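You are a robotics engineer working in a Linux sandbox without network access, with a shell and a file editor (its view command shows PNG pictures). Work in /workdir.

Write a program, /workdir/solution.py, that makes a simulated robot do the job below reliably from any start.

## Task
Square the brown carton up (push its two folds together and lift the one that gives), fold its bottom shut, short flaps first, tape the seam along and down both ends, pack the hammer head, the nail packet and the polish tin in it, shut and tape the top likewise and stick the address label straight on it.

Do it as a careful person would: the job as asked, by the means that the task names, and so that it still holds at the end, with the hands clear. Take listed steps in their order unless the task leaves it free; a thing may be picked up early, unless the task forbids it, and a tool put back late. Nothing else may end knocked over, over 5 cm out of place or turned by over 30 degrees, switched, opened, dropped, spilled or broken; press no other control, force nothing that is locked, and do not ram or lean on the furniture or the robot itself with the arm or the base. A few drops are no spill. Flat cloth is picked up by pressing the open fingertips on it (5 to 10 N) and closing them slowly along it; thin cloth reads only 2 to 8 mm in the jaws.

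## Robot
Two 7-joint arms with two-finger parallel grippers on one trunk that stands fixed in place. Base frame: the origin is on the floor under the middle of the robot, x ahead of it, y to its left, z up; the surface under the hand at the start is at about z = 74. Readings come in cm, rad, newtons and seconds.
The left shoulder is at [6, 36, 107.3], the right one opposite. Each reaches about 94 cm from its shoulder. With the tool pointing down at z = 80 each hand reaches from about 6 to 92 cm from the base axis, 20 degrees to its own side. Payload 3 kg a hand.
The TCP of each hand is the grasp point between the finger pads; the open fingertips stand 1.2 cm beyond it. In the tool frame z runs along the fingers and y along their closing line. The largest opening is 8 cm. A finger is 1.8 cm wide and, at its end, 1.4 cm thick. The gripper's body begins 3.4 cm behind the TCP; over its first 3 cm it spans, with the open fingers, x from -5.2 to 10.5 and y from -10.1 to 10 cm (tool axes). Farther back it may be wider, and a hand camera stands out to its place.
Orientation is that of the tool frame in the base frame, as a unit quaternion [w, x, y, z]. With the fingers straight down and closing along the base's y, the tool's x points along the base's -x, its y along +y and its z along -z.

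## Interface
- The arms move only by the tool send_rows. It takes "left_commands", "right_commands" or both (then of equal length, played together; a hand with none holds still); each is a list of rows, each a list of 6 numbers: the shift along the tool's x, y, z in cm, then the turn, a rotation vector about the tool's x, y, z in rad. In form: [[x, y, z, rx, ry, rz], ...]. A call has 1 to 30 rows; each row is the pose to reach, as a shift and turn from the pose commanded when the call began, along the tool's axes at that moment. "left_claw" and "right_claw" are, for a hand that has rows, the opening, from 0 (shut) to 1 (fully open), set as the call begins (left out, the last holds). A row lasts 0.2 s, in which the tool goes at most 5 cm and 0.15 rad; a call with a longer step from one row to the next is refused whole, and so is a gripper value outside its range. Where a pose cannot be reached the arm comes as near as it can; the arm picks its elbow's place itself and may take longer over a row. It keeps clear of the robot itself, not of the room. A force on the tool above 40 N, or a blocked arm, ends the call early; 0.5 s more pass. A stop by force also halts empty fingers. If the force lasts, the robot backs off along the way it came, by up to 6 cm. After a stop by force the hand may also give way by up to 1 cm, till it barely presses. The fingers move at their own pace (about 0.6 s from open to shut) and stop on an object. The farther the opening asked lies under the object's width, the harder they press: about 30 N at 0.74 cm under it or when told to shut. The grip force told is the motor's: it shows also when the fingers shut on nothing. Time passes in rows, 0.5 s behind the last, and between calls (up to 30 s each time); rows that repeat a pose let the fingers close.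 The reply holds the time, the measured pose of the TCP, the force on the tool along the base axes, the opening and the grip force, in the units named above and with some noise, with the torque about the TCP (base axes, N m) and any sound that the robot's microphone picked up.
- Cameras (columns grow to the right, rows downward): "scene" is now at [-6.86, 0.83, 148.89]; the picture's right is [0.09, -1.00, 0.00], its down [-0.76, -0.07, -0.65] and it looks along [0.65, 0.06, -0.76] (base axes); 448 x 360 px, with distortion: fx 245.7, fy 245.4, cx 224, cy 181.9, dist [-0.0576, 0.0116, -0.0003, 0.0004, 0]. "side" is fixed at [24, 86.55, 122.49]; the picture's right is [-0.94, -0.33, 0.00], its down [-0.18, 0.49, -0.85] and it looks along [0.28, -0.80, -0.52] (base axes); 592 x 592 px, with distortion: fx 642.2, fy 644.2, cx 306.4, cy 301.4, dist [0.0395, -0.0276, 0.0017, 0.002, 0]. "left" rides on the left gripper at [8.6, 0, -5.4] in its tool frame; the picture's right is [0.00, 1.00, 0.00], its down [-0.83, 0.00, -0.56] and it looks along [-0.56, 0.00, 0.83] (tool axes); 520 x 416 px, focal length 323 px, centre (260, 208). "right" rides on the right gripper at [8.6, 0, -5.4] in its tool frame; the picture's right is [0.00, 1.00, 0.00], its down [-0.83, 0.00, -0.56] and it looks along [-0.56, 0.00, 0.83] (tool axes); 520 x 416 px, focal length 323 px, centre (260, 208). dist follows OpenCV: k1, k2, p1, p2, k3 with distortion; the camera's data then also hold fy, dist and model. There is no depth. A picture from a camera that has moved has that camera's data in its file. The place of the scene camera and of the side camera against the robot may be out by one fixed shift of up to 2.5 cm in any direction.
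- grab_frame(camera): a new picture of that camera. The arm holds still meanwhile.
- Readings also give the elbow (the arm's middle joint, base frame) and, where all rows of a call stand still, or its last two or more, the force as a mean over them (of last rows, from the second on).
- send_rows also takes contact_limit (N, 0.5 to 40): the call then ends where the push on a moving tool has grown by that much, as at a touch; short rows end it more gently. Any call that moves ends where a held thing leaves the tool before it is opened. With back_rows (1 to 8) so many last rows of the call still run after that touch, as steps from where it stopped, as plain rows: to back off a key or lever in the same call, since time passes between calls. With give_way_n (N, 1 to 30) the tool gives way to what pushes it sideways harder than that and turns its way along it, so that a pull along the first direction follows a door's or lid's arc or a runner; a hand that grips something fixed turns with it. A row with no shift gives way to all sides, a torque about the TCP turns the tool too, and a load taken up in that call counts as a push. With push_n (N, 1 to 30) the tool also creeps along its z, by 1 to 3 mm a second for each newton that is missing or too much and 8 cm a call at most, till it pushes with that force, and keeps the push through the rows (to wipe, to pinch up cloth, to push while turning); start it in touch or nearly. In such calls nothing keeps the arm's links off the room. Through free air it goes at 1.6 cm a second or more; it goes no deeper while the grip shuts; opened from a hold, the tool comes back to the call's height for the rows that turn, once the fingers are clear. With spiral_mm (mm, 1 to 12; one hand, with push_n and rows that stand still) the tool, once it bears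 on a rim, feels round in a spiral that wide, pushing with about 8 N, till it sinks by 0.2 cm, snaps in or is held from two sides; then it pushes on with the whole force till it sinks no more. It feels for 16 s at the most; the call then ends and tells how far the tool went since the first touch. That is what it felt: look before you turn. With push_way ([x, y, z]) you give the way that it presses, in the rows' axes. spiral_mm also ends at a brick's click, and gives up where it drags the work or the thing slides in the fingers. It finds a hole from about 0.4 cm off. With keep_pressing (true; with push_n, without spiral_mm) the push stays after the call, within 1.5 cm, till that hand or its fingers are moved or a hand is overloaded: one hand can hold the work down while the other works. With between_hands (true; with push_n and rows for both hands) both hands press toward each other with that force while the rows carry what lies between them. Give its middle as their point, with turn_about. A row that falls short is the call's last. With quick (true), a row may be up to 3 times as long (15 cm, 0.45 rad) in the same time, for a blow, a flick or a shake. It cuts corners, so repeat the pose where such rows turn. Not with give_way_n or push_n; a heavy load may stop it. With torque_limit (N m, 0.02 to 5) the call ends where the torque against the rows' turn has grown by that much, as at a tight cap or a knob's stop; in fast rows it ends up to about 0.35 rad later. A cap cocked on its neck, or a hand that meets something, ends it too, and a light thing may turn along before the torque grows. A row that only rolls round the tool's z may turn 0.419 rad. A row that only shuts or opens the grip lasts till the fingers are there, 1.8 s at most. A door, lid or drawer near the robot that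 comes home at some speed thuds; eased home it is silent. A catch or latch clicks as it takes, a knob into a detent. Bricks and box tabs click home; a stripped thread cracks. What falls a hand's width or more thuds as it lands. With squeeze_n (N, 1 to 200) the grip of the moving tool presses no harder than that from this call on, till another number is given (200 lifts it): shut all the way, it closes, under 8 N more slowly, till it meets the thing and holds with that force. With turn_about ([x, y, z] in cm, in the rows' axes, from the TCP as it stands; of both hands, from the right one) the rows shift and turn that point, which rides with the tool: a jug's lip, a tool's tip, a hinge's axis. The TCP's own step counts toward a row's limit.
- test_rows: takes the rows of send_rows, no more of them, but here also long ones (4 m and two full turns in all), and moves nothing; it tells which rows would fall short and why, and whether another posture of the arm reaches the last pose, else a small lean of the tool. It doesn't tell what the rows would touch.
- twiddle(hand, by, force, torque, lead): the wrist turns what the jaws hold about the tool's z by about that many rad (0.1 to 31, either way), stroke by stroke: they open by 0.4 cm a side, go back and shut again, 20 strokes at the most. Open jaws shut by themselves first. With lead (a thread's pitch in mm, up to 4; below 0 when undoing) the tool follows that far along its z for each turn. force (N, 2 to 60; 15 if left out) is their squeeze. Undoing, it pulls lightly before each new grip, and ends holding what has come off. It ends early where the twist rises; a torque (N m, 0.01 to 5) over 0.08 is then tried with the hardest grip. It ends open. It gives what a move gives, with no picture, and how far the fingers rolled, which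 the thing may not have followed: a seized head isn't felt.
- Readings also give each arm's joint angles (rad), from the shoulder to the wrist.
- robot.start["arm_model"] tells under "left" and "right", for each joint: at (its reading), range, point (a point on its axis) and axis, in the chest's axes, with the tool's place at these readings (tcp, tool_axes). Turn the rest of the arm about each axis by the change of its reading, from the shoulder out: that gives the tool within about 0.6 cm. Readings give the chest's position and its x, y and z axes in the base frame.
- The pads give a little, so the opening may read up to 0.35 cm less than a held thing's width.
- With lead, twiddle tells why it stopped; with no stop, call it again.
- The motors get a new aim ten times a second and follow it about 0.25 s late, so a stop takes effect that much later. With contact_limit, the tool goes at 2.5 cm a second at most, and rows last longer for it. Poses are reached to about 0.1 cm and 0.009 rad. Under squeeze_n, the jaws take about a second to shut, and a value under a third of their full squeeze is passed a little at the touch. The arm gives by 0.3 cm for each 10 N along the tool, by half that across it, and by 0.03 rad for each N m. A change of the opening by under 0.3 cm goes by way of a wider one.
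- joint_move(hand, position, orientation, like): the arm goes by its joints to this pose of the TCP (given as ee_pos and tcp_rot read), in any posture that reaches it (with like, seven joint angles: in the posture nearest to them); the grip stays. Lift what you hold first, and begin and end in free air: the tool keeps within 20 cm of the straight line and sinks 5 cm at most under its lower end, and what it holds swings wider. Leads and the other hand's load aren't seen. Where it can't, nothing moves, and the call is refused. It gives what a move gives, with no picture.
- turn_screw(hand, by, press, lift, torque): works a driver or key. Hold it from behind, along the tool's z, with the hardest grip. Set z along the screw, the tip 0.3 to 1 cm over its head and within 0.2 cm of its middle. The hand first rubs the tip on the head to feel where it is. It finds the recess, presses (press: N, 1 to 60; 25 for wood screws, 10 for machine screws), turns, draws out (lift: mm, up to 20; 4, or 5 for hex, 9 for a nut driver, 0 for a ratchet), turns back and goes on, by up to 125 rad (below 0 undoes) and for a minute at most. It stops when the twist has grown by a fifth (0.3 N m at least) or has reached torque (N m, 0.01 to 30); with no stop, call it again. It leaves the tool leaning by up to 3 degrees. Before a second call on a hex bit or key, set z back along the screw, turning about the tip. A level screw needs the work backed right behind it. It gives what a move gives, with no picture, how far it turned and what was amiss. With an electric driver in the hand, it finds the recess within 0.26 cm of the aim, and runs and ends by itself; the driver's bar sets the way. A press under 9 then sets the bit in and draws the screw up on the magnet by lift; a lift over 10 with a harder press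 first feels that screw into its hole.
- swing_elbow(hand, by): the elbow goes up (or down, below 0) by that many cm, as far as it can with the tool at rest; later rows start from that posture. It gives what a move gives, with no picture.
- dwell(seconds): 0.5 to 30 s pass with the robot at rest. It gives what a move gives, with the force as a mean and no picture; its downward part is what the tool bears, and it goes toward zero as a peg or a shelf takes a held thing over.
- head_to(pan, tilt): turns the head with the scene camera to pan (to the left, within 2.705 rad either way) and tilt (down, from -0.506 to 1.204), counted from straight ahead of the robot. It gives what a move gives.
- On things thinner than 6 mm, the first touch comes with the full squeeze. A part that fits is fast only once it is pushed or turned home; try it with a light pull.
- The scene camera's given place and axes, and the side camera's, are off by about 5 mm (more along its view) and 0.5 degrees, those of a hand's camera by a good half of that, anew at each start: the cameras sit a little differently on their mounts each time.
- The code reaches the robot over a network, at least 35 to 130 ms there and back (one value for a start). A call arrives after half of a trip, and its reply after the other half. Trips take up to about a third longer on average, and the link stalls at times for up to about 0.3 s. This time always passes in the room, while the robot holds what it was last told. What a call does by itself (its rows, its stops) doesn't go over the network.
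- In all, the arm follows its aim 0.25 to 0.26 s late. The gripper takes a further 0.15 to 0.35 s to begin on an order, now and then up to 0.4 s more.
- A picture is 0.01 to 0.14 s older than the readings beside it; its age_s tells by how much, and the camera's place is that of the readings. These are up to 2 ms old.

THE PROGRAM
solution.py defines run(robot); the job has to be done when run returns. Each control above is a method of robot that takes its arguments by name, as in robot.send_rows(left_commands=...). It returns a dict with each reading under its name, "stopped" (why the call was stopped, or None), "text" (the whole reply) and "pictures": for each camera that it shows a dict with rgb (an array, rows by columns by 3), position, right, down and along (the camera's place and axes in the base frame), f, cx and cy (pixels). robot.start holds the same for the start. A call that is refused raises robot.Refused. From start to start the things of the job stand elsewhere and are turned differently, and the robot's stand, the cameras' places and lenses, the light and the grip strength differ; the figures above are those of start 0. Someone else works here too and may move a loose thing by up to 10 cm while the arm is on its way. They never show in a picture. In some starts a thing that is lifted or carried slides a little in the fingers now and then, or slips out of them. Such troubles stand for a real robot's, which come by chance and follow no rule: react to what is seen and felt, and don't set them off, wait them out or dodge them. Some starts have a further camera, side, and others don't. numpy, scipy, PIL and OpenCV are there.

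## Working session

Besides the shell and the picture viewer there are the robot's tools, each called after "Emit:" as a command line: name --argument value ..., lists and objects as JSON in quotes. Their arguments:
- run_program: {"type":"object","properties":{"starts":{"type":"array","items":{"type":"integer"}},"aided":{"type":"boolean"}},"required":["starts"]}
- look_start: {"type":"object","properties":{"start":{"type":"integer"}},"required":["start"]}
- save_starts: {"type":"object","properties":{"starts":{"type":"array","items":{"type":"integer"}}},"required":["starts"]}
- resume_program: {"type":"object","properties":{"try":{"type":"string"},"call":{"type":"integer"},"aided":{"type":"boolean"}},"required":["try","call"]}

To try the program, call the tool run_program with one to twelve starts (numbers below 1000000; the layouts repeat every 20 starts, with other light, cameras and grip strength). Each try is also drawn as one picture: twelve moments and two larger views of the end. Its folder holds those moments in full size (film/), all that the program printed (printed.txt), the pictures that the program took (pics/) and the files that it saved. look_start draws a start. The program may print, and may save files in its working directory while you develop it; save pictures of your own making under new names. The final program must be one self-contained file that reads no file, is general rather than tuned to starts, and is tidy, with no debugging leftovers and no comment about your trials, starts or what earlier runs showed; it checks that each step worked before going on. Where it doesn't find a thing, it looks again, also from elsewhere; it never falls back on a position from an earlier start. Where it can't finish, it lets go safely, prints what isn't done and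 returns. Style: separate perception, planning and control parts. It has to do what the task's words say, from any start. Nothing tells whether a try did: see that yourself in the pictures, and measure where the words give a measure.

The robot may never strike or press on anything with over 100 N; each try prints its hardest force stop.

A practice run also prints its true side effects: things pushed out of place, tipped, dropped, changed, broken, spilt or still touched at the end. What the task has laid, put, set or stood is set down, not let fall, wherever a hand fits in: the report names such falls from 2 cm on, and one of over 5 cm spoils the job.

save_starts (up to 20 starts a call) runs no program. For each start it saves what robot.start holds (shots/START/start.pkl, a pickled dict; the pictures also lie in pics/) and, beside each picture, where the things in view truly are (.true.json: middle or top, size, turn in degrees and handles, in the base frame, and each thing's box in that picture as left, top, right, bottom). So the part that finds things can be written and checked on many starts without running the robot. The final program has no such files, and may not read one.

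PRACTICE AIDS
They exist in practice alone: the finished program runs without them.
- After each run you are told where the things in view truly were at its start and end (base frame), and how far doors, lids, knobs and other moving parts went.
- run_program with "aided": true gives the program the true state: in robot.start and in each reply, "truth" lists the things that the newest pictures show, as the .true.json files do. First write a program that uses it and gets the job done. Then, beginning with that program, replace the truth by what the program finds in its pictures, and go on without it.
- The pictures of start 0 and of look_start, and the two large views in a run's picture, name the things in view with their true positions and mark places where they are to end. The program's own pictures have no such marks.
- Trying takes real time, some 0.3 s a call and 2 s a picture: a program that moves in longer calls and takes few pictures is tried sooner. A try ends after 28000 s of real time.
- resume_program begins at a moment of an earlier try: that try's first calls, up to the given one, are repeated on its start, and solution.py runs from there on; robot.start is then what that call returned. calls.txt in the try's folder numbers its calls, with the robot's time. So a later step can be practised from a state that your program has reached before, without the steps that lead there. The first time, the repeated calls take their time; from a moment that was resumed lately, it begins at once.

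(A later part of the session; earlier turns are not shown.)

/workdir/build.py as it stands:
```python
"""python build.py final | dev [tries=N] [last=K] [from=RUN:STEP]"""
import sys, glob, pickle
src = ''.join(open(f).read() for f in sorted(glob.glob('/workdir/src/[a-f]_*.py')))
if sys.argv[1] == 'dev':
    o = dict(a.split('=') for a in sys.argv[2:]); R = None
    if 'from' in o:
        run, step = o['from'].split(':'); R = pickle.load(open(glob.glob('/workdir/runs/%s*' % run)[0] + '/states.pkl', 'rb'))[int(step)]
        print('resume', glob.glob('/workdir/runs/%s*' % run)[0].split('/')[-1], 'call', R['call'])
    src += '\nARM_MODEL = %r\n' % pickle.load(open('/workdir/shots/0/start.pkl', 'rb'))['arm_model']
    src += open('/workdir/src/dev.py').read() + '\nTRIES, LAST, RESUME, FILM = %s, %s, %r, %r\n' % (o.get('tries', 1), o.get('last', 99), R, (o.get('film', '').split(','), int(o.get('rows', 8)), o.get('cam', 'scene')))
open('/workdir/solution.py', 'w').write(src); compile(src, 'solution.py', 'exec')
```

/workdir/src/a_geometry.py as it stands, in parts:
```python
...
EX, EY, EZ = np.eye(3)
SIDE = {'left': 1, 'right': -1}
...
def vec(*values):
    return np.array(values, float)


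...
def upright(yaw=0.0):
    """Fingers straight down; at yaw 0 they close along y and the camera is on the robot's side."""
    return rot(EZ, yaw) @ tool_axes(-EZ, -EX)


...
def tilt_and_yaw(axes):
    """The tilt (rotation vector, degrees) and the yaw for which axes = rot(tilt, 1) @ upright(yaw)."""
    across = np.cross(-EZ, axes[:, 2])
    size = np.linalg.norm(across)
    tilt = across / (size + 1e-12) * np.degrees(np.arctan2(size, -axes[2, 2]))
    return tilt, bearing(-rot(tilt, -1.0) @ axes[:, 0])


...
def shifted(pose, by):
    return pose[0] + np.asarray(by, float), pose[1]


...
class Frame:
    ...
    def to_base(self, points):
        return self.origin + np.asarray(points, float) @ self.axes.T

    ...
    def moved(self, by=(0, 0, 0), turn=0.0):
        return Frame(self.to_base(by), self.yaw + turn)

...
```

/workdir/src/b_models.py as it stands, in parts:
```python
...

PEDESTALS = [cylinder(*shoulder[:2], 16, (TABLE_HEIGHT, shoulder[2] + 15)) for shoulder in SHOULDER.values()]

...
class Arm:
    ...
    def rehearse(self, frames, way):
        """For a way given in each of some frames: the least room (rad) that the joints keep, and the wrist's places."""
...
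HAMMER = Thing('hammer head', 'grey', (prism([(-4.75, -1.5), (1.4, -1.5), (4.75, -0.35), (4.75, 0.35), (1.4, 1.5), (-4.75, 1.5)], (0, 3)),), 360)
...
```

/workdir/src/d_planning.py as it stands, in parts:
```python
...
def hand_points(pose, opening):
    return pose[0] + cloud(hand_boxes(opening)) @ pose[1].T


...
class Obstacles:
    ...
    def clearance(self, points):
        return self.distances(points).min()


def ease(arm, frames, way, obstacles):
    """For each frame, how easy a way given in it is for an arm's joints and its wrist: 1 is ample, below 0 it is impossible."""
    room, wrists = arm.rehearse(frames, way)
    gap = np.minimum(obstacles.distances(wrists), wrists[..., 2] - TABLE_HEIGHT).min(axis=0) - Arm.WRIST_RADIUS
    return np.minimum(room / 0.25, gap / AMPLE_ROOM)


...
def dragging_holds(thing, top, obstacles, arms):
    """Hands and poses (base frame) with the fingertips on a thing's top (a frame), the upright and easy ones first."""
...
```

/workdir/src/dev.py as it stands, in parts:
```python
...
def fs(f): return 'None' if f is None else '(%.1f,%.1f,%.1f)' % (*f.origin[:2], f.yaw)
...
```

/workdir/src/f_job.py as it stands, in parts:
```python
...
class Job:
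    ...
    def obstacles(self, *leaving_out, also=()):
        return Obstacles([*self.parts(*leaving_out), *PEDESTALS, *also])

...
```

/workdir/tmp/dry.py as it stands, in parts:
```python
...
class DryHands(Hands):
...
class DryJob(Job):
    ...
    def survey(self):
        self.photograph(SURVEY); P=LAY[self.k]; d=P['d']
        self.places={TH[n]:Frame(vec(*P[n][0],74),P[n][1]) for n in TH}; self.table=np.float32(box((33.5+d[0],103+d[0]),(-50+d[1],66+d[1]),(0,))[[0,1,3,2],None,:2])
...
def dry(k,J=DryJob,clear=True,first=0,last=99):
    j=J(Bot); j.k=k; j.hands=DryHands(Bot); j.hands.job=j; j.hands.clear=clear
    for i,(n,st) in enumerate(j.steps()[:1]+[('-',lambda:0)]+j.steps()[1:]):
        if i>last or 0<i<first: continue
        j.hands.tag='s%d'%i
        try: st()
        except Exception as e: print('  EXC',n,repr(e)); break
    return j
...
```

```bash
cd /workdir && cat > tmp/j3.py <<'EOF'
exec(open('/workdir/tmp/dry.py').read().split("if __name__")[0])
j=DryJob(Bot); j.k=12; j.hands=DryHands(Bot); j.hands.job=j; j.hands.clear=False; j.survey()
O=j.obstacles(HAMMER); pose=(vec(0,0,2.6),upright()); F=[j.places[HAMMER].moved(turn=t) for t in (0,180)]
print([O.clearance(f.to_base(hand_points(pose,5.4))) for f in F])
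for h in SIDE:
    print(h,ease(j.arms[h],F,[shifted(pose,16*EZ),pose],O), j.arms[h].rehearse(F,[shifted(pose,16*EZ),pose])[0])
top=j.places[HAMMER].moved((0,0,3))
for h,p in dragging_holds(HAMMER,top,O,j.arms): print(h,tilt_and_yaw(p[1]),'%.1f'%O.clearance(hand_points(p,0.6)))
print({t.name:fs(f) for t,f in j.places.items()})
EOF
python tmp/j3.py; grep -n -m12 -A3 '== 9' runs/057_start32/log.txt | cut -c1-200;  tail -n 12 runs/057_start32/log.txt | cut -c1-330
```

```text
[np.float64(-2.79185910741991), np.float64(1.7099861383371504)]
left [-2.76 -2.76] [-0.19 -0.19]
right [0.08 0.08] [0.21 0.21]
right (array([23.64, 18.47, -0.  ]), np.float64(-52.0)) -0.2
right (array([ 5.99, 14.83, -0.  ]), np.float64(-22.00000000000001)) -1.9
right (array([12.61,  9.85, -0.  ]), np.float64(-52.0)) -1.2
right (array([ 27.82, -11.24,   0.  ]), np.float64(-112.0)) -4.1
right (array([11.24, 27.82, -0.  ]), np.float64(-22.00000000000001)) 0.3
left (array([-4.18, 29.71,  0.  ]), np.float64(8.000000000000005)) 0.4
left (array([11.24, 27.82, -0.  ]), np.float64(-22.00000000000001)) 0.3
left (array([-18.47,  23.64,   0.  ]), np.float64(38.0)) 0.7
{'hammer head': '(29.8,37.6,-22.0)', 'nail packet': '(40.5,38.9,-82.0)', 'polish tin': '(42.2,-39.0,-160.0)', 'tape gun': '(47.4,-21.6,10.0)', 'label feeder': '(51.3,32.2,3.0)', 'leaflet': '(65.5,-0.8,0.7)', 'brown carton': '(40.7,4.4,22.0)'}
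243:== 9 pack the hammer head site (45.0,5.0,-2.5)
244-189 s9 send   L[-2.7 48.8 34.8] F[-0.1 -0.5 -0.1] T0.03 w7.99  
245-190 s9 send   R[-23.9 -1.1 15.8] F[-0.4 -0.2 0.1] T0.04 w7.94  
246-191 s9 picture right
   TROUBLE the right hand fell short ['<lambda>', 'pack', 'bring', 'pick_up', 'approach', 'travel', 'move', 'move']
222 s9 send   L[-3.3 63.1 39. ] F[0.6 -0.3 -0.2] T0.01 w7.99 R[-17.  32.5 22.8] F[0.4 0.9 0.4] T0.04 w7.94 LIM[0.7 1.2 1.2 0.9 -1.  1.5 2. ]  
223 s9 send   R[10.8 -15.6 33.2] F[0.5 0.3 0. ] T0.02 w7.94  
224 s9 send   L[-4.3 15.2 32.9] F[-0.8 0.3 -1. ] T0.03 w7.99 R[10.7 -15.5 32.8] F[-0.1 0.3 0.1] T0.02 w7.94  
225 s9 join   L[-4.3 15.2 32.9] F[-0.2 -0.1 0.4] T0.03 w7.99 R[10.7 -15.5 32.9] F[-0.3 0.2 -0.3] T0.04 w7.94  
226 s9 picture left
227 s9 picture right
   carton (45.4,5.0,-1.7) [-96. -96.   0.] true (45.2,5.0,0.4) bbf=90 btf=-96 bw=92 fbf=90 ftf=-96 lbf=92 ltf=0 lw=88 rbf=92 rtf=0 rw=88
228 s9 send   L[-3.1 62.8 34.9] F[0.1 0.5 -0.6] T0.03 w7.99  
229 s9 send   R[-17.  32.4 18.7] F[-0.  0.7 -0.2] T0.02 w7.94 LIM[0.7 1.3 1.2 1. -1.1 1.5 2.1]  ['right hand out of reach, approached as far as the arm can: row 24 (row 24: the arm would meet the other arm; short by 3.2 cm and 0.0 rad)']
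230 s9 send   R[-17.  32.4 18.6] F[-0.2 0.7 0.3] T0.02 w7.94 LIM[0.7 1.3 1.2 1. -1.1 1.5 2.1]  ['right hand out of reach, approached as far as the arm can: row 1 (row 1: the arm would meet the other arm; short by 2.9 cm and 0.0 rad)']
   TROUBLE the right hand fell short ['<lambda>', 'pack', 'bring', 'pick_up', 'approach', 'travel', 'move', 'move']
```

```bash
cd /workdir && sed -i 's/cylinder(\*shoulder\[:2\], 16,/cylinder(*shoulder[:2], 14,/' src/b_models.py && python tmp/j3.py | head -3 && python tmp/dry.py 12 && python build.py dev tries=6 && cp -r src bak/src_060
```

```text
[np.float64(-0.8089591074199092), np.float64(1.7099861383371504)]
left [-1.97 -1.97] [-0.19 -0.19]
right [0.86 0.86] [0.21 0.21]
12 [-10.  -5.] site (44.0,4.0,-2.5)-0.24 (47.0,-2.0,0.0)0.95  drag nail packet 5  drag polish tin 7  drag tape gun 13 (45.0,5.0,-2.5)0.12  t=889s
    s2 L -0.36 j7+ square_up:14 | links -0.62 l square_up:16
    s6 R 0.00 j5+ tape_near_end:3 | hands 0.94  tape_seam:6
    s7 links -0.26 l turn_over:13
    s10 links 0.11 l pick_up:13
    s13 hands 0.94  tape_seam:6 | fixed 0.44 l fold_long_flaps:12 | R -0.04 j5+ tape_near_end:3 | gun 0.96  tape_far_end:3
    s14 L 0.04 j4+ label:5 | fixed -0.10 l label:7 | links -1.11 l label:6
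```

Emit:
run_program --starts '[92,93,87,84,91,90,80,81,86,99,95,96]' --aided true

```text
start 92: the program ran to its end; ended at 190 s after 55 calls; force stops 0; side effects: none; picture: runs/060_start92/film.png
truly, at the start (base frame, cm): hammer head middle [29.8, 37.6, 75.5], turned -22.0 degrees; brown carton inside top [34.5, 9.4, 81.3], turned -68.0 degrees; nail packet middle [40.5, 38.9, 75.4], turned -82.0 degrees; polish tin middle [42.2, -39.0, 75.6], turned -160.0 degrees; address label middle [47.5, 32.0, 81.5], turned -87.0 degrees; label feeder middle [51.3, 32.2, 77.7], turned -87.0 degrees; brown carton back wall middle [43.4, -2.1, 75.1], turned to 178.0 degrees (shut 90.0, open 0.0); brown carton back bottom flap middle [35.8, -5.1, 75.1], turned to 0.0 degrees (shut 90.0, open 0.0); brown carton back top flap middle [50.9, 1.0, 75.1], turned to 0.0 degrees (shut 90.0, open 0.0); red tape gun middle [47.4, -21.6, 76.9], turned 10.0 degrees; brown carton front bottom flap middle [30.6, 7.9, 74.2], turned to 0.0 degrees (shut 90.0, open 0.0); brown carton left top flap middle [44.2, 16.6, 74.8], turned to 0.0 degrees (shut 90.0, open 0.0); brown carton left wall middle [37.0, 13.7, 74.8], turned to 2.0 degrees (shut 90.0, open 0.0); brown carton left bottom flap middle [29.8, 10.8, 74.8], turned to 0.0 degrees (shut 90.0, open 0.0); brown carton front top flap middle [45.7, 13.9, 74.2], turned to 0.0 degrees (shut 90.0, open 0.0); leaflet middle [75.1, -0.9, 87.3], turned -90.0 degrees
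truly, at the end (base frame, cm): brown carton middle [38.1, 10.9, 74.2], turned -68.0 degrees; hammer head middle [29.8, 37.6, 75.5], turned -22.0 degrees; brown carton inside top [34.5, 9.4, 81.3], turned -68.0 degrees; nail packet middle [40.6, 43.8, 75.4], turned -82.0 degrees; polish tin middle [40.5, -45.7, 75.6], turned -160.0 degrees; address label middle [47.5, 32.0, 81.5], turned -87.0 degrees; red tape gun middle [47.4, -21.6, 76.9], turned 10.0 degrees; label feeder middle [51.3, 32.2, 77.7], turned -87.0 degrees; brown carton right bottom flap middle [37.3, -7.8, 74.4], turned to -0.0 degrees (shut 90.0, open 0.0); brown carton right wall middle [44.5, -4.9, 74.4], turned to 2.0 degrees (shut 90.0, open 0.0); brown carton back bottom flap middle [35.8, -5.1, 75.1], turned to 0.0 degrees (shut 90.0, open 0.0); brown carton back wall middle [43.4, -2.1, 75.1], turned to 178.0 degrees (shut 90.0, open 0.0); brown carton back top flap middle [50.9, 1.0, 75.1], turned to 0.0 degrees (shut 90.0, open 0.0); brown carton left top flap middle [44.2, 16.6, 74.8], turned to 0.0 degrees (shut 90.0, open 0.0); leaflet middle [75.1, -0.9, 87.3], turned -90.0 degrees; brown carton left wall middle [37.0, 13.7, 74.8], turned to 2.0 degrees (shut 90.0, open 0.0)
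truly, parts that move: brown carton back wall turns from 90 (shut) to 0 (open) degrees: 178 at the start, 178 to 178 on the way, 178 at the end; brown carton back bottom flap turns from 90 (shut) to 0 (open) degrees: 0 at the start, 0 to 0 on the way, 0 at the end; brown carton back top flap turns from 90 (shut) to 0 (open) degrees: 0 at the start, 0 to 0 on the way, 0 at the end; brown carton front bottom flap turns from 90 (shut) to 0 (open) degrees: 0 at the start, 0 to 0 on the way, 0 at the end; brown carton left top flap turns from 90 (shut) to 0 (open) degrees: 0 at the start, 0 to 0 on the way, 0 at the end; brown carton left wall turns from 90 (shut) to 0 (open) degrees: 2 at the start, 2 to 2 on the way, 2 at the end; brown carton left bottom flap turns from 90 (shut) to 0 (open) degrees: 0 at the start, 0 to 0 on the way, 0 at the end; brown carton front top flap turns from 90 (shut) to 0 (open) degrees: 0 at the start, 0 to 0 on the way, 0 at the end
call 37 Trying to square the carton up: the tape gun does not stay in one place.
call 46 Trying to square the carton up: the tape gun does not stay in one place.
call 55 Trying to square the carton up: the tape gun does not stay in one place.

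start 93: the program ran to its end; ended at 166 s after 46 calls; force stops 0; side effects: none; picture: runs/060_start93/film.png
truly, at the start (base frame, cm): brown carton middle [43.8, 7.4, 74.2], turned -115.0 degrees; hammer head middle [30.0, 27.4, 75.5], turned 92.0 degrees; brown carton inside top [40.2, 9.0, 81.3], turned -115.0 degrees; nail packet middle [33.5, 43.0, 75.4], turned -155.0 degrees; polish tin middle [26.4, -21.0, 75.6], turned -164.0 degrees; address label middle [46.4, 30.7, 81.5], turned -84.0 degrees; leaflet middle [77.1, -5.7, 87.3], turned -93.0 degrees; label feeder middle [50.2, 31.2, 77.7], turned -84.0 degrees; brown carton left top flap middle [52.0, 6.8, 74.8], turned to 0.0 degrees (shut 90.0, open 0.0); brown carton front top flap middle [51.1, 3.9, 74.2], turned to 0.0 degrees (shut 90.0, open 0.0); brown carton back top flap middle [45.3, -8.7, 75.1], turned to 0.0 degrees (shut 90.0, open 0.0); brown carton left wall middle [45.0, 10.1, 74.8], turned to 2.0 degrees (shut 90.0, open 0.0); brown carton back wall middle [37.9, -5.3, 75.1], turned to 178.0 degrees (shut 90.0, open 0.0); red tape gun middle [47.4, -26.6, 76.9], turned 10.0 degrees; brown carton left bottom flap middle [38.0, 13.4, 74.8], turned to 0.0 degrees (shut 90.0, open 0.0); brown carton front bottom flap middle [36.4, 10.8, 74.2], turned to 0.0 degrees (shut 90.0, open 0.0)
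truly, at the end (base frame, cm): brown carton middle [43.8, 7.4, 74.2], turned -115.0 degrees; hammer head middle [30.0, 27.4, 75.5], turned 92.0 degrees; brown carton inside top [40.2, 9.0, 81.3], turned -115.0 degrees; nail packet middle [33.5, 36.0, 75.4], turned -155.0 degrees; polish tin middle [26.4, -21.0, 75.6], turned -164.0 degrees; address label middle [46.4, 30.7, 81.5], turned -84.0 degrees; red tape gun middle [47.4, -26.6, 76.9], turned 10.0 degrees; label feeder middle [50.2, 31.2, 77.7], turned -84.0 degrees; brown carton right top flap middle [43.6, -11.3, 74.4], turned to -0.0 degrees (shut 90.0, open 0.0); brown carton back top flap middle [45.3, -8.7, 75.1], turned to 0.0 degrees (shut 90.0, open 0.0); brown carton back wall middle [37.9, -5.3, 75.1], turned to 178.0 degrees (shut 90.0, open 0.0); brown carton left bottom flap middle [38.0, 13.4, 74.8], turned to 0.0 degrees (shut 90.0, open 0.0); brown carton right bottom flap middle [29.6, -4.8, 74.4], turned to -0.0 degrees (shut 90.0, open 0.0); brown carton front bottom flap middle [36.4, 10.8, 74.2], turned to 0.0 degrees (shut 90.0, open 0.0); brown carton back bottom flap middle [30.5, -1.9, 75.1], turned to 0.0 degrees (shut 90.0, open 0.0); brown carton left wall middle [45.0, 10.1, 74.8], turned to 2.0 degrees (shut 90.0, open 0.0)
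truly, parts that move: brown carton left top flap turns from 90 (shut) to 0 (open) degrees: 0 at the start, 0 to 0 on the way, 0 at the end; brown carton front top flap turns from 90 (shut) to 0 (open) degrees: 0 at the start, 0 to 0 on the way, 0 at the end; brown carton back top flap turns from 90 (shut) to 0 (open) degrees: 0 at the start, 0 to 0 on the way, 0 at the end; brown carton left wall turns from 90 (shut) to 0 (open) degrees: 2 at the start, 2 to 2 on the way, 2 at the end; brown carton back wall turns from 90 (shut) to 0 (open) degrees: 178 at the start, 178 to 178 on the way, 178 at the end; brown carton left bottom flap turns from 90 (shut) to 0 (open) degrees: 0 at the start, 0 to 0 on the way, 0 at the end; brown carton front bottom flap turns from 90 (shut) to 0 (open) degrees: 0 at the start, 0 to 0 on the way, 0 at the end; brown carton right bottom flap turns from 90 (shut) to 0 (open) degrees: -0 at the start, -0 to -0 on the way, -0 at the end
call 28 Trying to square the carton up: the tape gun does not stay in one place.
call 37 Trying to square the carton up: the tape gun does not stay in one place.
call 46 Trying to square the carton up: the tape gun does not stay in one place.

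start 87: the program ran to its end; ended at 174 s after 48 calls; force stops 0; side effects: none; picture: runs/060_start87/film.png
truly, at the start (base frame, cm): brown carton middle [44.4, 1.1, 74.2], turned -115.0 degrees; hammer head middle [45.6, 39.6, 75.5], turned 4.0 degrees; brown carton inside top [40.8, 2.8, 81.3], turned -115.0 degrees; nail packet middle [41.4, 25.5, 75.4], turned -142.0 degrees; polish tin middle [39.0, -41.7, 75.6], turned 47.0 degrees; address label middle [57.1, 26.5, 81.5], turned -110.0 degrees; red tape gun middle [52.4, -26.6, 76.9], turned 10.0 degrees; brown carton back top flap middle [45.8, -15.0, 75.1], turned to 0.0 degrees (shut 90.0, open 0.0); brown carton front top flap middle [51.8, -2.3, 74.2], turned to 0.0 degrees (shut 90.0, open 0.0); brown carton left top flap middle [52.7, 0.6, 74.8], turned to 0.0 degrees (shut 90.0, open 0.0); label feeder middle [60.6, 25.2, 77.7], turned -110.0 degrees; brown carton back wall middle [38.5, -11.6, 75.1], turned to 178.0 degrees (shut 90.0, open 0.0); brown carton left wall middle [45.7, 3.8, 74.8], turned to 2.0 degrees (shut 90.0, open 0.0); brown carton back bottom flap middle [31.1, -8.1, 75.1], turned to 0.0 degrees (shut 90.0, open 0.0); brown carton right bottom flap middle [30.2, -11.0, 74.4], turned to -0.0 degrees (shut 90.0, open 0.0); leaflet middle [81.4, 9.6, 87.3], turned -89.0 degrees
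truly, at the end (base frame, cm): brown carton middle [44.4, 1.1, 74.2], turned -115.0 degrees; hammer head middle [45.6, 39.6, 75.5], turned 4.0 degrees; brown carton inside top [40.8, 2.8, 81.3], turned -115.0 degrees; nail packet middle [42.1, 28.0, 75.4], turned -143.0 degrees; polish tin middle [39.0, -41.7, 75.6], turned 47.0 degrees; address label middle [57.1, 26.5, 81.5], turned -110.0 degrees; red tape gun middle [52.4, -26.6, 76.9], turned 10.0 degrees; brown carton back top flap middle [45.8, -15.0, 75.1], turned to 0.0 degrees (shut 90.0, open 0.0); brown carton back wall middle [38.5, -11.6, 75.1], turned to 178.0 degrees (shut 90.0, open 0.0); brown carton front top flap middle [51.8, -2.3, 74.2], turned to 0.0 degrees (shut 90.0, open 0.0); brown carton right bottom flap middle [30.2, -11.0, 74.4], turned to -0.0 degrees (shut 90.0, open 0.0); brown carton back bottom flap middle [31.1, -8.1, 75.1], turned to 0.0 degrees (shut 90.0, open 0.0); brown carton left top flap middle [52.7, 0.6, 74.8], turned to 0.0 degrees (shut 90.0, open 0.0); brown carton left wall middle [45.7, 3.8, 74.8], turned to 2.0 degrees (shut 90.0, open 0.0); brown carton front bottom flap middle [37.0, 4.6, 74.2], turned to 0.0 degrees (shut 90.0, open 0.0); brown carton left bottom flap middle [38.7, 7.1, 74.8], turned to 0.0 degrees (shut 90.0, open 0.0)
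truly, parts that move: brown carton back top flap turns from 90 (shut) to 0 (open) degrees: 0 at the start, 0 to 0 on the way, 0 at the end; brown carton front top flap turns from 90 (shut) to 0 (open) degrees: 0 at the start, 0 to 0 on the way, 0 at the end; brown carton left top flap turns from 90 (shut) to 0 (open) degrees: 0 at the start, 0 to 0 on the way, 0 at the end; brown carton back wall turns from 90 (shut) to 0 (open) degrees: 178 at the start, 178 to 178 on the way, 178 at the end; brown carton left wall turns from 90 (shut) to 0 (open) degrees: 2 at the start, 2 to 2 on the way, 2 at the end; brown carton back bottom flap turns from 90 (shut) to 0 (open) degrees: 0 at the start, 0 to 0 on the way, 0 at the end; brown carton right bottom flap turns from 90 (shut) to 0 (open) degrees: -0 at the start, -0 to -0 on the way, -0 at the end; brown carton left bottom flap turns from 90 (shut) to 0 (open) degrees: 0 at the start, 0 to 0 on the way, 0 at the end
call 30 Trying to square the carton up: the tape gun does not stay in one place.
call 39 Trying to square the carton up: the tape gun does not stay in one place.
call 48 Trying to square the carton up: the tape gun does not stay in one place.

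start 84: the program ran to its end; ended at 173 s after 46 calls; force stops 0; side effects: none; picture: runs/060_start84/film.png
truly, at the start (base frame, cm): brown carton middle [41.3, 15.0, 74.2], turned -60.0 degrees; hammer head middle [46.4, 55.5, 75.5], turned 118.0 degrees; brown carton inside top [37.9, 13.0, 81.3], turned -60.0 degrees; nail packet middle [44.0, 38.1, 75.4], turned -124.0 degrees; polish tin middle [59.6, -31.9, 75.6], turned 51.0 degrees; address label middle [57.1, 40.0, 81.5], turned -106.0 degrees; label feeder middle [60.7, 38.9, 77.7], turned -106.0 degrees; brown carton left top flap middle [46.6, 21.4, 74.8], turned to 0.0 degrees (shut 90.0, open 0.0); brown carton front top flap middle [48.4, 19.0, 74.2], turned to 0.0 degrees (shut 90.0, open 0.0); brown carton left wall middle [39.8, 17.6, 74.8], turned to 2.0 degrees (shut 90.0, open 0.0); brown carton back bottom flap middle [41.1, -1.2, 75.1], turned to 0.0 degrees (shut 90.0, open 0.0); brown carton back wall middle [48.2, 2.8, 75.1], turned to 178.0 degrees (shut 90.0, open 0.0); brown carton front bottom flap middle [34.2, 11.0, 74.2], turned to 0.0 degrees (shut 90.0, open 0.0); brown carton left bottom flap middle [33.1, 13.8, 74.8], turned to 0.0 degrees (shut 90.0, open 0.0); brown carton back top flap middle [55.3, 6.8, 75.1], turned to 0.0 degrees (shut 90.0, open 0.0); red tape gun middle [52.4, -16.6, 76.9], turned 10.0 degrees
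truly, at the end (base frame, cm): brown carton middle [41.3, 15.0, 74.2], turned -60.0 degrees; hammer head middle [46.4, 55.5, 75.5], turned 118.0 degrees; brown carton inside top [37.9, 13.0, 81.3], turned -60.0 degrees; nail packet middle [41.3, 38.8, 75.4], turned -124.0 degrees; polish tin middle [59.6, -31.9, 75.6], turned 51.0 degrees; address label middle [57.1, 40.0, 81.5], turned -106.0 degrees; red tape gun middle [52.4, -16.6, 76.9], turned 10.0 degrees; brown carton right bottom flap middle [42.9, -3.6, 74.4], turned to -0.0 degrees (shut 90.0, open 0.0); brown carton right wall middle [49.7, 0.2, 74.4], turned to 2.0 degrees (shut 90.0, open 0.0); label feeder middle [60.7, 38.9, 77.7], turned -106.0 degrees; brown carton back bottom flap middle [41.1, -1.2, 75.1], turned to 0.0 degrees (shut 90.0, open 0.0); brown carton back wall middle [48.2, 2.8, 75.1], turned to 178.0 degrees (shut 90.0, open 0.0); brown carton left top flap middle [46.6, 21.4, 74.8], turned to 0.0 degrees (shut 90.0, open 0.0); brown carton front top flap middle [48.4, 19.0, 74.2], turned to 0.0 degrees (shut 90.0, open 0.0); brown carton left wall middle [39.8, 17.6, 74.8], turned to 2.0 degrees (shut 90.0, open 0.0); brown carton back top flap middle [55.3, 6.8, 75.1], turned to 0.0 degrees (shut 90.0, open 0.0)
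truly, parts that move: brown carton left top flap turns from 90 (shut) to 0 (open) degrees: 0 at the start, 0 to 0 on the way, 0 at the end; brown carton front top flap turns from 90 (shut) to 0 (open) degrees: 0 at the start, 0 to 0 on the way, 0 at the end; brown carton left wall turns from 90 (shut) to 0 (open) degrees: 2 at the start, 2 to 2 on the way, 2 at the end; brown carton back bottom flap turns from 90 (shut) to 0 (open) degrees: 0 at the start, 0 to 0 on the way, 0 at the end; brown carton back wall turns from 90 (shut) to 0 (open) degrees: 178 at the start, 178 to 178 on the way, 178 at the end; brown carton front bottom flap turns from 90 (shut) to 0 (open) degrees: 0 at the start, 0 to 0 on the way, 0 at the end; brown carton left bottom flap turns from 90 (shut) to 0 (open) degrees: 0 at the start, 0 to 0 on the way, 0 at the end; brown carton back top flap turns from 90 (shut) to 0 (open) degrees: 0 at the start, 0 to 0 on the way, 0 at the end
call 28 Trying to square the carton up: the tape gun does not stay in one place.
call 37 Trying to square the carton up: the tape gun does not stay in one place.
call 46 Trying to square the carton up: the tape gun does not stay in one place.

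start 91: the program ran to its end; ended at 180 s after 46 calls; force stops 0; side effects: none; picture: runs/060_start91/film.png
truly, at the start (base frame, cm): brown carton middle [55.3, 5.6, 74.2], turned -153.0 degrees; hammer head middle [37.8, 30.5, 75.5], turned -101.0 degrees; brown carton inside top [53.5, 9.1, 81.3], turned -153.0 degrees; nail packet middle [44.6, 41.5, 75.4], turned 58.0 degrees; polish tin middle [48.7, -43.9, 75.6], turned -70.0 degrees; address label middle [56.3, 33.0, 81.5], turned -90.0 degrees; label feeder middle [60.1, 33.0, 77.7], turned -90.0 degrees; red tape gun middle [52.4, -26.6, 76.9], turned 10.0 degrees; leaflet middle [80.9, 2.0, 87.3], turned -90.0 degrees; brown carton left top flap middle [61.5, 0.1, 74.8], turned to 0.0 degrees (shut 90.0, open 0.0); brown carton front top flap middle [59.0, -1.6, 74.2], turned to 0.0 degrees (shut 90.0, open 0.0); brown carton back top flap middle [46.6, -8.0, 75.1], turned to 0.0 degrees (shut 90.0, open 0.0); brown carton left bottom flap middle [54.5, 13.9, 74.8], turned to 0.0 degrees (shut 90.0, open 0.0); brown carton front bottom flap middle [51.6, 12.8, 74.2], turned to 0.0 degrees (shut 90.0, open 0.0); brown carton left wall middle [58.0, 7.0, 74.8], turned to 2.0 degrees (shut 90.0, open 0.0); brown carton back wall middle [42.9, -0.8, 75.1], turned to 178.0 degrees (shut 90.0, open 0.0)
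truly, at the end (base frame, cm): brown carton middle [55.3, 5.6, 74.2], turned -153.0 degrees; hammer head middle [37.8, 30.5, 75.5], turned -101.0 degrees; brown carton inside top [53.5, 9.1, 81.3], turned -153.0 degrees; nail packet middle [44.8, 46.4, 75.4], turned 58.0 degrees; polish tin middle [48.7, -43.9, 75.6], turned -70.0 degrees; address label middle [56.3, 33.0, 81.5], turned -90.0 degrees; red tape gun middle [52.4, -26.6, 76.9], turned 10.0 degrees; brown carton back top flap middle [46.6, -8.0, 75.1], turned to 0.0 degrees (shut 90.0, open 0.0); label feeder middle [60.1, 33.0, 77.7], turned -90.0 degrees; brown carton right top flap middle [43.7, -9.0, 74.4], turned to -0.0 degrees (shut 90.0, open 0.0); brown carton back wall middle [42.9, -0.8, 75.1], turned to 178.0 degrees (shut 90.0, open 0.0); brown carton front top flap middle [59.0, -1.6, 74.2], turned to 0.0 degrees (shut 90.0, open 0.0); brown carton left top flap middle [61.5, 0.1, 74.8], turned to 0.0 degrees (shut 90.0, open 0.0); brown carton left wall middle [58.0, 7.0, 74.8], turned to 2.0 degrees (shut 90.0, open 0.0); brown carton right bottom flap middle [36.7, 4.7, 74.4], turned to -0.0 degrees (shut 90.0, open 0.0); brown carton back bottom flap middle [39.2, 6.5, 75.1], turned to 0.0 degrees (shut 90.0, open 0.0)
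truly, parts that move: brown carton left top flap turns from 90 (shut) to 0 (open) degrees: 0 at the start, 0 to 0 on the way, 0 at the end; brown carton front top flap turns from 90 (shut) to 0 (open) degrees: 0 at the start, 0 to 0 on the way, 0 at the end; brown carton back top flap turns from 90 (shut) to 0 (open) degrees: 0 at the start, 0 to 0 on the way, 0 at the end; brown carton left bottom flap turns from 90 (shut) to 0 (open) degrees: 0 at the start, 0 to 0 on the way, 0 at the end; brown carton front bottom flap turns from 90 (shut) to 0 (open) degrees: 0 at the start, 0 to 0 on the way, 0 at the end; brown carton left wall turns from 90 (shut) to 0 (open) degrees: 2 at the start, 2 to 2 on the way, 2 at the end; brown carton back wall turns from 90 (shut) to 0 (open) degrees: 178 at the start, 178 to 178 on the way, 178 at the end; brown carton back bottom flap turns from 90 (shut) to 0 (open) degrees: 0 at the start, 0 to 0 on the way, 0 at the end
call 28 Trying to square the carton up: the tape gun does not stay in one place.
call 37 Trying to square the carton up: the tape gun does not stay in one place.
call 46 Trying to square the carton up: the tape gun does not stay in one place.

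start 90: the program ran to its end; ended at 563 s after 207 calls; force stops 1, the hardest at 40 N; side effects: order carton back bottom is still touched; order carton front bottom is still touched; picture: runs/060_start90/film.png
truly, at the start (base frame, cm): brown carton middle [61.7, 11.2, 74.2], turned -67.0 degrees; hammer head middle [55.9, 28.2, 75.5], turned -169.0 degrees; brown carton inside top [58.0, 9.7, 81.3], turned -67.0 degrees; nail packet middle [64.5, 40.1, 75.4], turned 154.0 degrees; polish tin middle [60.2, -40.2, 75.6], turned -24.0 degrees; address label middle [80.0, 39.0, 81.5], turned -86.0 degrees; red tape gun middle [72.4, -21.6, 76.9], turned 10.0 degrees; brown carton right bottom flap middle [61.1, -7.5, 74.4], turned to -0.0 degrees (shut 90.0, open 0.0); brown carton back bottom flap middle [59.6, -4.8, 75.1], turned to 0.0 degrees (shut 90.0, open 0.0); brown carton right wall middle [68.3, -4.5, 74.4], turned to 2.0 degrees (shut 90.0, open 0.0); brown carton back wall middle [67.1, -1.7, 75.1], turned to 178.0 degrees (shut 90.0, open 0.0); brown carton back top flap middle [74.6, 1.4, 75.1], turned to 0.0 degrees (shut 90.0, open 0.0); brown carton left bottom flap middle [53.4, 11.0, 74.8], turned to 0.0 degrees (shut 90.0, open 0.0); brown carton left wall middle [60.5, 14.0, 74.8], turned to 2.0 degrees (shut 90.0, open 0.0); brown carton front bottom flap middle [54.2, 8.1, 74.2], turned to 0.0 degrees (shut 90.0, open 0.0); brown carton left top flap middle [67.7, 17.0, 74.8], turned to 0.0 degrees (shut 90.0, open 0.0)
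truly, at the end (base frame, cm): brown carton middle [59.2, 5.9, 85.6], turned 0.0 degrees; hammer head middle [56.0, 43.1, 75.5], turned -170.0 degrees; brown carton inside top [59.2, 13.0, 89.6], turned 0.0 degrees; nail packet middle [70.1, 49.5, 75.4], turned 154.0 degrees; polish tin middle [60.2, -40.2, 75.6], turned -24.0 degrees; address label middle [80.0, 39.0, 81.5], turned -86.0 degrees; brown carton left bottom flap middle [52.8, 12.9, 89.4], turned to 96.1 degrees (shut 90.0, open 0.0); brown carton left wall middle [49.3, 13.0, 85.6], turned to 87.5 degrees (shut 90.0, open 0.0); brown carton front bottom flap middle [59.2, 9.4, 90.2], turned to 90.5 degrees (shut 90.0, open 0.0); brown carton back bottom flap middle [59.8, 16.7, 90.2], turned to 90.5 degrees (shut 90.0, open 0.0); brown carton back wall middle [59.7, 20.2, 85.6], turned to 92.5 degrees (shut 90.0, open 0.0); brown carton right bottom flap middle [66.1, 13.2, 89.6], turned to 93.9 degrees (shut 90.0, open 0.0); brown carton left top flap middle [49.3, 13.0, 77.9], turned to 0.0 degrees (shut 90.0, open 0.0); brown carton front top flap middle [59.2, 5.9, 77.5], turned to 0.5 degrees (shut 90.0, open 0.0); brown carton back top flap middle [59.8, 20.2, 77.5], turned to 0.4 degrees (shut 90.0, open 0.0); brown carton right wall middle [69.7, 13.1, 85.6], turned to 87.5 degrees (shut 90.0, open 0.0)
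truly, parts that move: brown carton right bottom flap turns from 90 (shut) to 0 (open) degrees: -0 at the start, -0 to 155.1 on the way, 93.9 at the end; brown carton back bottom flap turns from 90 (shut) to 0 (open) degrees: 0 at the start, -0.2 to 90.5 on the way, 90.5 at the end; brown carton right wall turns from 90 (shut) to 0 (open) degrees: 2 at the start, 2 to 135 on the way, 87.5 at the end; brown carton back wall turns from 90 (shut) to 0 (open) degrees: 178 at the start, 45 to 178 on the way, 92.5 at the end; brown carton back top flap turns from 90 (shut) to 0 (open) degrees: 0 at the start, -0.9 to 1.4 on the way, 0.4 at the end; brown carton left bottom flap turns from 90 (shut) to 0 (open) degrees: 0 at the start, 0 to 158.5 on the way, 96.1 at the end; brown carton left wall turns from 90 (shut) to 0 (open) degrees: 2 at the start, 2 to 135 on the way, 87.5 at the end; brown carton front bottom flap turns from 90 (shut) to 0 (open) degrees: 0 at the start, 0 to 90.5 on the way, 90.5 at the end
call 120 Trying to run the tape gun over the seam: a move was stopped (stopped in row 9 (right hand): the held thing left the tool; the commanded pose is now the measured one).
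call 138 Trying to run the tape gun over the seam: the tape gun is not to be seen.
call 156 Trying to run the tape gun over the seam: the tape gun is not to be seen.
call 156 Trying to shut and tape the bottom: three tries to run the tape gun over the seam failed.
call 189 Trying to run the tape gun over the seam: the tape gun is not to be seen.
call 207 run the tape gun over the seam the tape gun is not to be seen

start 80: the program ran to its end; ended at 546 s after 164 calls; force stops 0; side effects: order carton back bottom is still touched; order carton front bottom is still touched; picture: runs/060_start80/film.png
truly, at the start (base frame, cm): brown carton middle [51.0, 19.0, 74.2], turned -90.0 degrees; hammer head middle [41.1, 45.2, 75.5], turned -103.0 degrees; brown carton inside top [47.0, 19.0, 81.3], turned -90.0 degrees; nail packet middle [50.7, 35.5, 75.4], turned -49.0 degrees; polish tin middle [45.3, -30.5, 75.6], turned -61.0 degrees; address label middle [61.3, 43.0, 81.5], turned -90.0 degrees; brown carton back bottom flap middle [42.9, 5.0, 75.1], turned to 0.0 degrees (shut 90.0, open 0.0); brown carton right bottom flap middle [43.3, 2.0, 74.4], turned to -0.0 degrees (shut 90.0, open 0.0); brown carton back wall middle [51.0, 5.0, 75.1], turned to 178.0 degrees (shut 90.0, open 0.0); brown carton left bottom flap middle [43.3, 22.0, 74.8], turned to 0.0 degrees (shut 90.0, open 0.0); brown carton front bottom flap middle [42.9, 19.0, 74.2], turned to 0.0 degrees (shut 90.0, open 0.0); red tape gun middle [57.4, -16.6, 76.9], turned 10.0 degrees; brown carton left wall middle [51.0, 22.0, 74.8], turned to 2.0 degrees (shut 90.0, open 0.0); brown carton back top flap middle [59.1, 5.0, 75.1], turned to 0.0 degrees (shut 90.0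, open 0.0); label feeder middle [65.1, 43.0, 77.7], turned -90.0 degrees; brown carton left top flap middle [58.7, 22.0, 74.8], turned to 0.0 degrees (shut 90.0, open 0.0)
truly, at the end (base frame, cm): brown carton middle [52.1, 19.7, 85.6], turned 15.0 degrees; hammer head middle [41.0, 45.2, 75.5], turned -98.0 degrees; brown carton inside top [50.3, 26.7, 89.6], turned 15.0 degrees; nail packet middle [46.2, 56.8, 75.4], turned -3.0 degrees; polish tin middle [44.9, -32.5, 75.6], turned -62.0 degrees; address label middle [61.3, 43.0, 81.5], turned -90.0 degrees; brown carton left bottom flap middle [44.3, 24.9, 89.4], turned to 96.1 degrees (shut 90.0, open 0.0); brown carton front bottom flap middle [52.4, 18.9, 93.7], turned to -14.2 degrees (shut 90.0, open 0.0); brown carton left wall middle [40.8, 24.2, 85.6], turned to 87.2 degrees (shut 90.0, open 0.0); brown carton right bottom flap middle [57.0, 28.6, 89.5], turned to 94.8 degrees (shut 90.0, open 0.0); brown carton back bottom flap middle [50.0, 30.4, 91.1], turned to 75.2 degrees (shut 90.0, open 0.0); brown carton right wall middle [60.5, 29.3, 85.6], turned to 87.2 degrees (shut 90.0, open 0.0); brown carton front top flap middle [52.2, 19.6, 77.5], turned to -2.3 degrees (shut 90.0, open 0.0); brown carton back wall middle [49.2, 33.8, 85.6], turned to 92.8 degrees (shut 90.0, open 0.0); brown carton right top flap middle [60.5, 29.3, 77.9], turned to -0.0 degrees (shut 90.0, open 0.0); brown carton left top flap middle [40.8, 24.2, 77.9], turned to 0.0 degrees (shut 90.0, open 0.0)
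truly, parts that move: brown carton back bottom flap turns from 90 (shut) to 0 (open) degrees: 0 at the start, -0.1 to 90.7 on the way, 75.2 at the end; brown carton right bottom flap turns from 90 (shut) to 0 (open) degrees: -0 at the start, -0 to 156.6 on the way, 94.8 at the end; brown carton back wall turns from 90 (shut) to 0 (open) degrees: 178 at the start, 45 to 178 on the way, 92.8 at the end; brown carton left bottom flap turns from 90 (shut) to 0 (open) degrees: 0 at the start, 0 to 158.9 on the way, 96.1 at the end; brown carton front bottom flap turns from 90 (shut) to 0 (open) degrees: 0 at the start, -16.8 to 90.5 on the way, -14.2 at the end; brown carton left wall turns from 90 (shut) to 0 (open) degrees: 2 at the start, 2 to 135 on the way, 87.2 at the end; brown carton back top flap turns from 90 (shut) to 0 (open) degrees: 0 at the start, -0.4 to 4.7 on the way, 1 at the end; brown carton left top flap turns from 90 (shut) to 0 (open) degrees: 0 at the start, 0 to 0 on the way, 0 at the end
call 121 Trying to run the tape gun over the seam: the roller does not run on the seam.
call 123 Trying to run the tape gun over the seam: a move was stopped (stopped in row 12 (right hand): the held thing left the tool; the commanded pose is now the measured one).
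call 135 Trying to run the tape gun over the seam: the tape gun does not stay in one place.
call 135 Trying to shut and tape the bottom: three tries to run the tape gun over the seam failed.
call 149 Trying to shut and tape the bottom: the long flaps do not lie flat.
call 164 shut and tape the bottom the long flaps do not lie flat

start 81: the program ran to its end; ended at 620 s after 211 calls; force stops 0; side effects: order carton back bottom is still touched; order carton front bottom is still touched; order gun is still touched; picture: runs/060_start81/film.png
truly, at the start (base frame, cm): brown carton middle [53.3, 20.2, 74.2], turned -109.0 degrees; hammer head middle [37.8, 51.4, 75.5], turned 45.0 degrees; brown carton inside top [49.6, 21.5, 81.3], turned -109.0 degrees; nail packet middle [39.7, 41.4, 75.4], turned 92.0 degrees; polish tin middle [43.8, -34.0, 75.6], turned -21.0 degrees; address label middle [56.3, 43.0, 81.5], turned -90.0 degrees; brown carton back wall middle [48.8, 7.0, 75.1], turned to 178.0 degrees (shut 90.0, open 0.0); brown carton back top flap middle [56.5, 4.4, 75.1], turned to 0.0 degrees (shut 90.0, open 0.0); brown carton back bottom flap middle [41.1, 9.7, 75.1], turned to 0.0 degrees (shut 90.0, open 0.0); brown carton right bottom flap middle [40.5, 6.7, 74.4], turned to -0.0 degrees (shut 90.0, open 0.0); brown carton front top flap middle [61.0, 17.6, 74.2], turned to 0.0 degrees (shut 90.0, open 0.0); brown carton front bottom flap middle [45.6, 22.9, 74.2], turned to 0.0 degrees (shut 90.0, open 0.0); brown carton left wall middle [54.3, 23.1, 74.8], turned to 2.0 degrees (shut 90.0, open 0.0); red tape gun middle [52.4, -16.6, 76.9], turned 10.0 degrees; brown carton left top flap middle [61.6, 20.6, 74.8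], turned to 0.0 degrees (shut 90.0, open 0.0); brown carton left bottom flap middle [47.0, 25.6, 74.8], turned to 0.0 degrees (shut 90.0, open 0.0)
truly, at the end (base frame, cm): brown carton middle [49.1, 6.6, 85.6], turned 4.0 degrees; hammer head middle [37.8, 51.4, 75.5], turned 45.0 degrees; brown carton inside top [48.6, 13.8, 89.6], turned 4.0 degrees; nail packet middle [39.7, 41.4, 75.4], turned 92.0 degrees; polish tin middle [43.8, -34.0, 75.6], turned -21.0 degrees; address label middle [56.3, 43.0, 81.5], turned -90.0 degrees; brown carton left bottom flap middle [42.2, 13.2, 89.5], turned to 95.2 degrees (shut 90.0, open 0.0); red tape gun middle [62.6, 15.6, 104.7], turned 60.0 degrees; brown carton left wall middle [38.7, 13.1, 85.6], turned to 87.8 degrees (shut 90.0, open 0.0); brown carton front bottom flap middle [48.8, 10.2, 90.2], turned to 90.5 degrees (shut 90.0, open 0.0); brown carton back bottom flap middle [48.8, 17.4, 90.2], turned to 90.4 degrees (shut 90.0, open 0.0); brown carton back wall middle [48.6, 21.0, 85.6], turned to 92.2 degrees (shut 90.0, open 0.0); brown carton right bottom flap middle [55.4, 14.4, 89.6], turned to 93.2 degrees (shut 90.0, open 0.0); brown carton left top flap middle [38.7, 13.1, 77.9], turned to 0.0 degrees (shut 90.0, open 0.0); brown carton front top flap middle [49.1, 6.6, 77.5], turned to 0.6 degrees (shut 90.0, open 0.0); brown carton back top flap middle [48.6, 20.9, 77.5], turned to 0.6 degrees (shut 90.0, open 0.0)
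truly, parts that move: brown carton back wall turns from 90 (shut) to 0 (open) degrees: 178 at the start, 45 to 178 on the way, 92.2 at the end; brown carton back top flap turns from 90 (shut) to 0 (open) degrees: 0 at the start, -0.1 to 1.9 on the way, 0.6 at the end; brown carton back bottom flap turns from 90 (shut) to 0 (open) degrees: 0 at the start, -0.2 to 90.4 on the way, 90.4 at the end; brown carton right bottom flap turns from 90 (shut) to 0 (open) degrees: -0 at the start, -0 to 154 on the way, 93.2 at the end; brown carton front top flap turns from 90 (shut) to 0 (open) degrees: 0 at the start, -1.1 to 1.2 on the way, 0.6 at the end; brown carton front bottom flap turns from 90 (shut) to 0 (open) degrees: 0 at the start, 0 to 90.5 on the way, 90.5 at the end; brown carton left wall turns from 90 (shut) to 0 (open) degrees: 2 at the start, 2 to 135 on the way, 87.8 at the end; brown carton left top flap turns from 90 (shut) to 0 (open) degrees: 0 at the start, 0 to 0 on the way, 0 at the end
call 104 Trying to run the tape gun over the seam: the roller does not bear on the wall.
call 127 Trying to run the tape gun over the seam: the roller does not bear on the wall.
call 149 Trying to run the tape gun over the seam: the roller does not bear on the wall.
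call 149 Trying to shut and tape the bottom: three tries to run the tape gun over the seam failed.
call 187 Trying to run the tape gun over the seam: the roller does not bear on the wall.
call 211 run the tape gun over the seam the roller does not bear on the wall

start 86: the program ran to its end; ended at 83 s after 22 calls; force stops 1, the hardest at 40 N; side effects: none; picture: runs/060_start86/film.png
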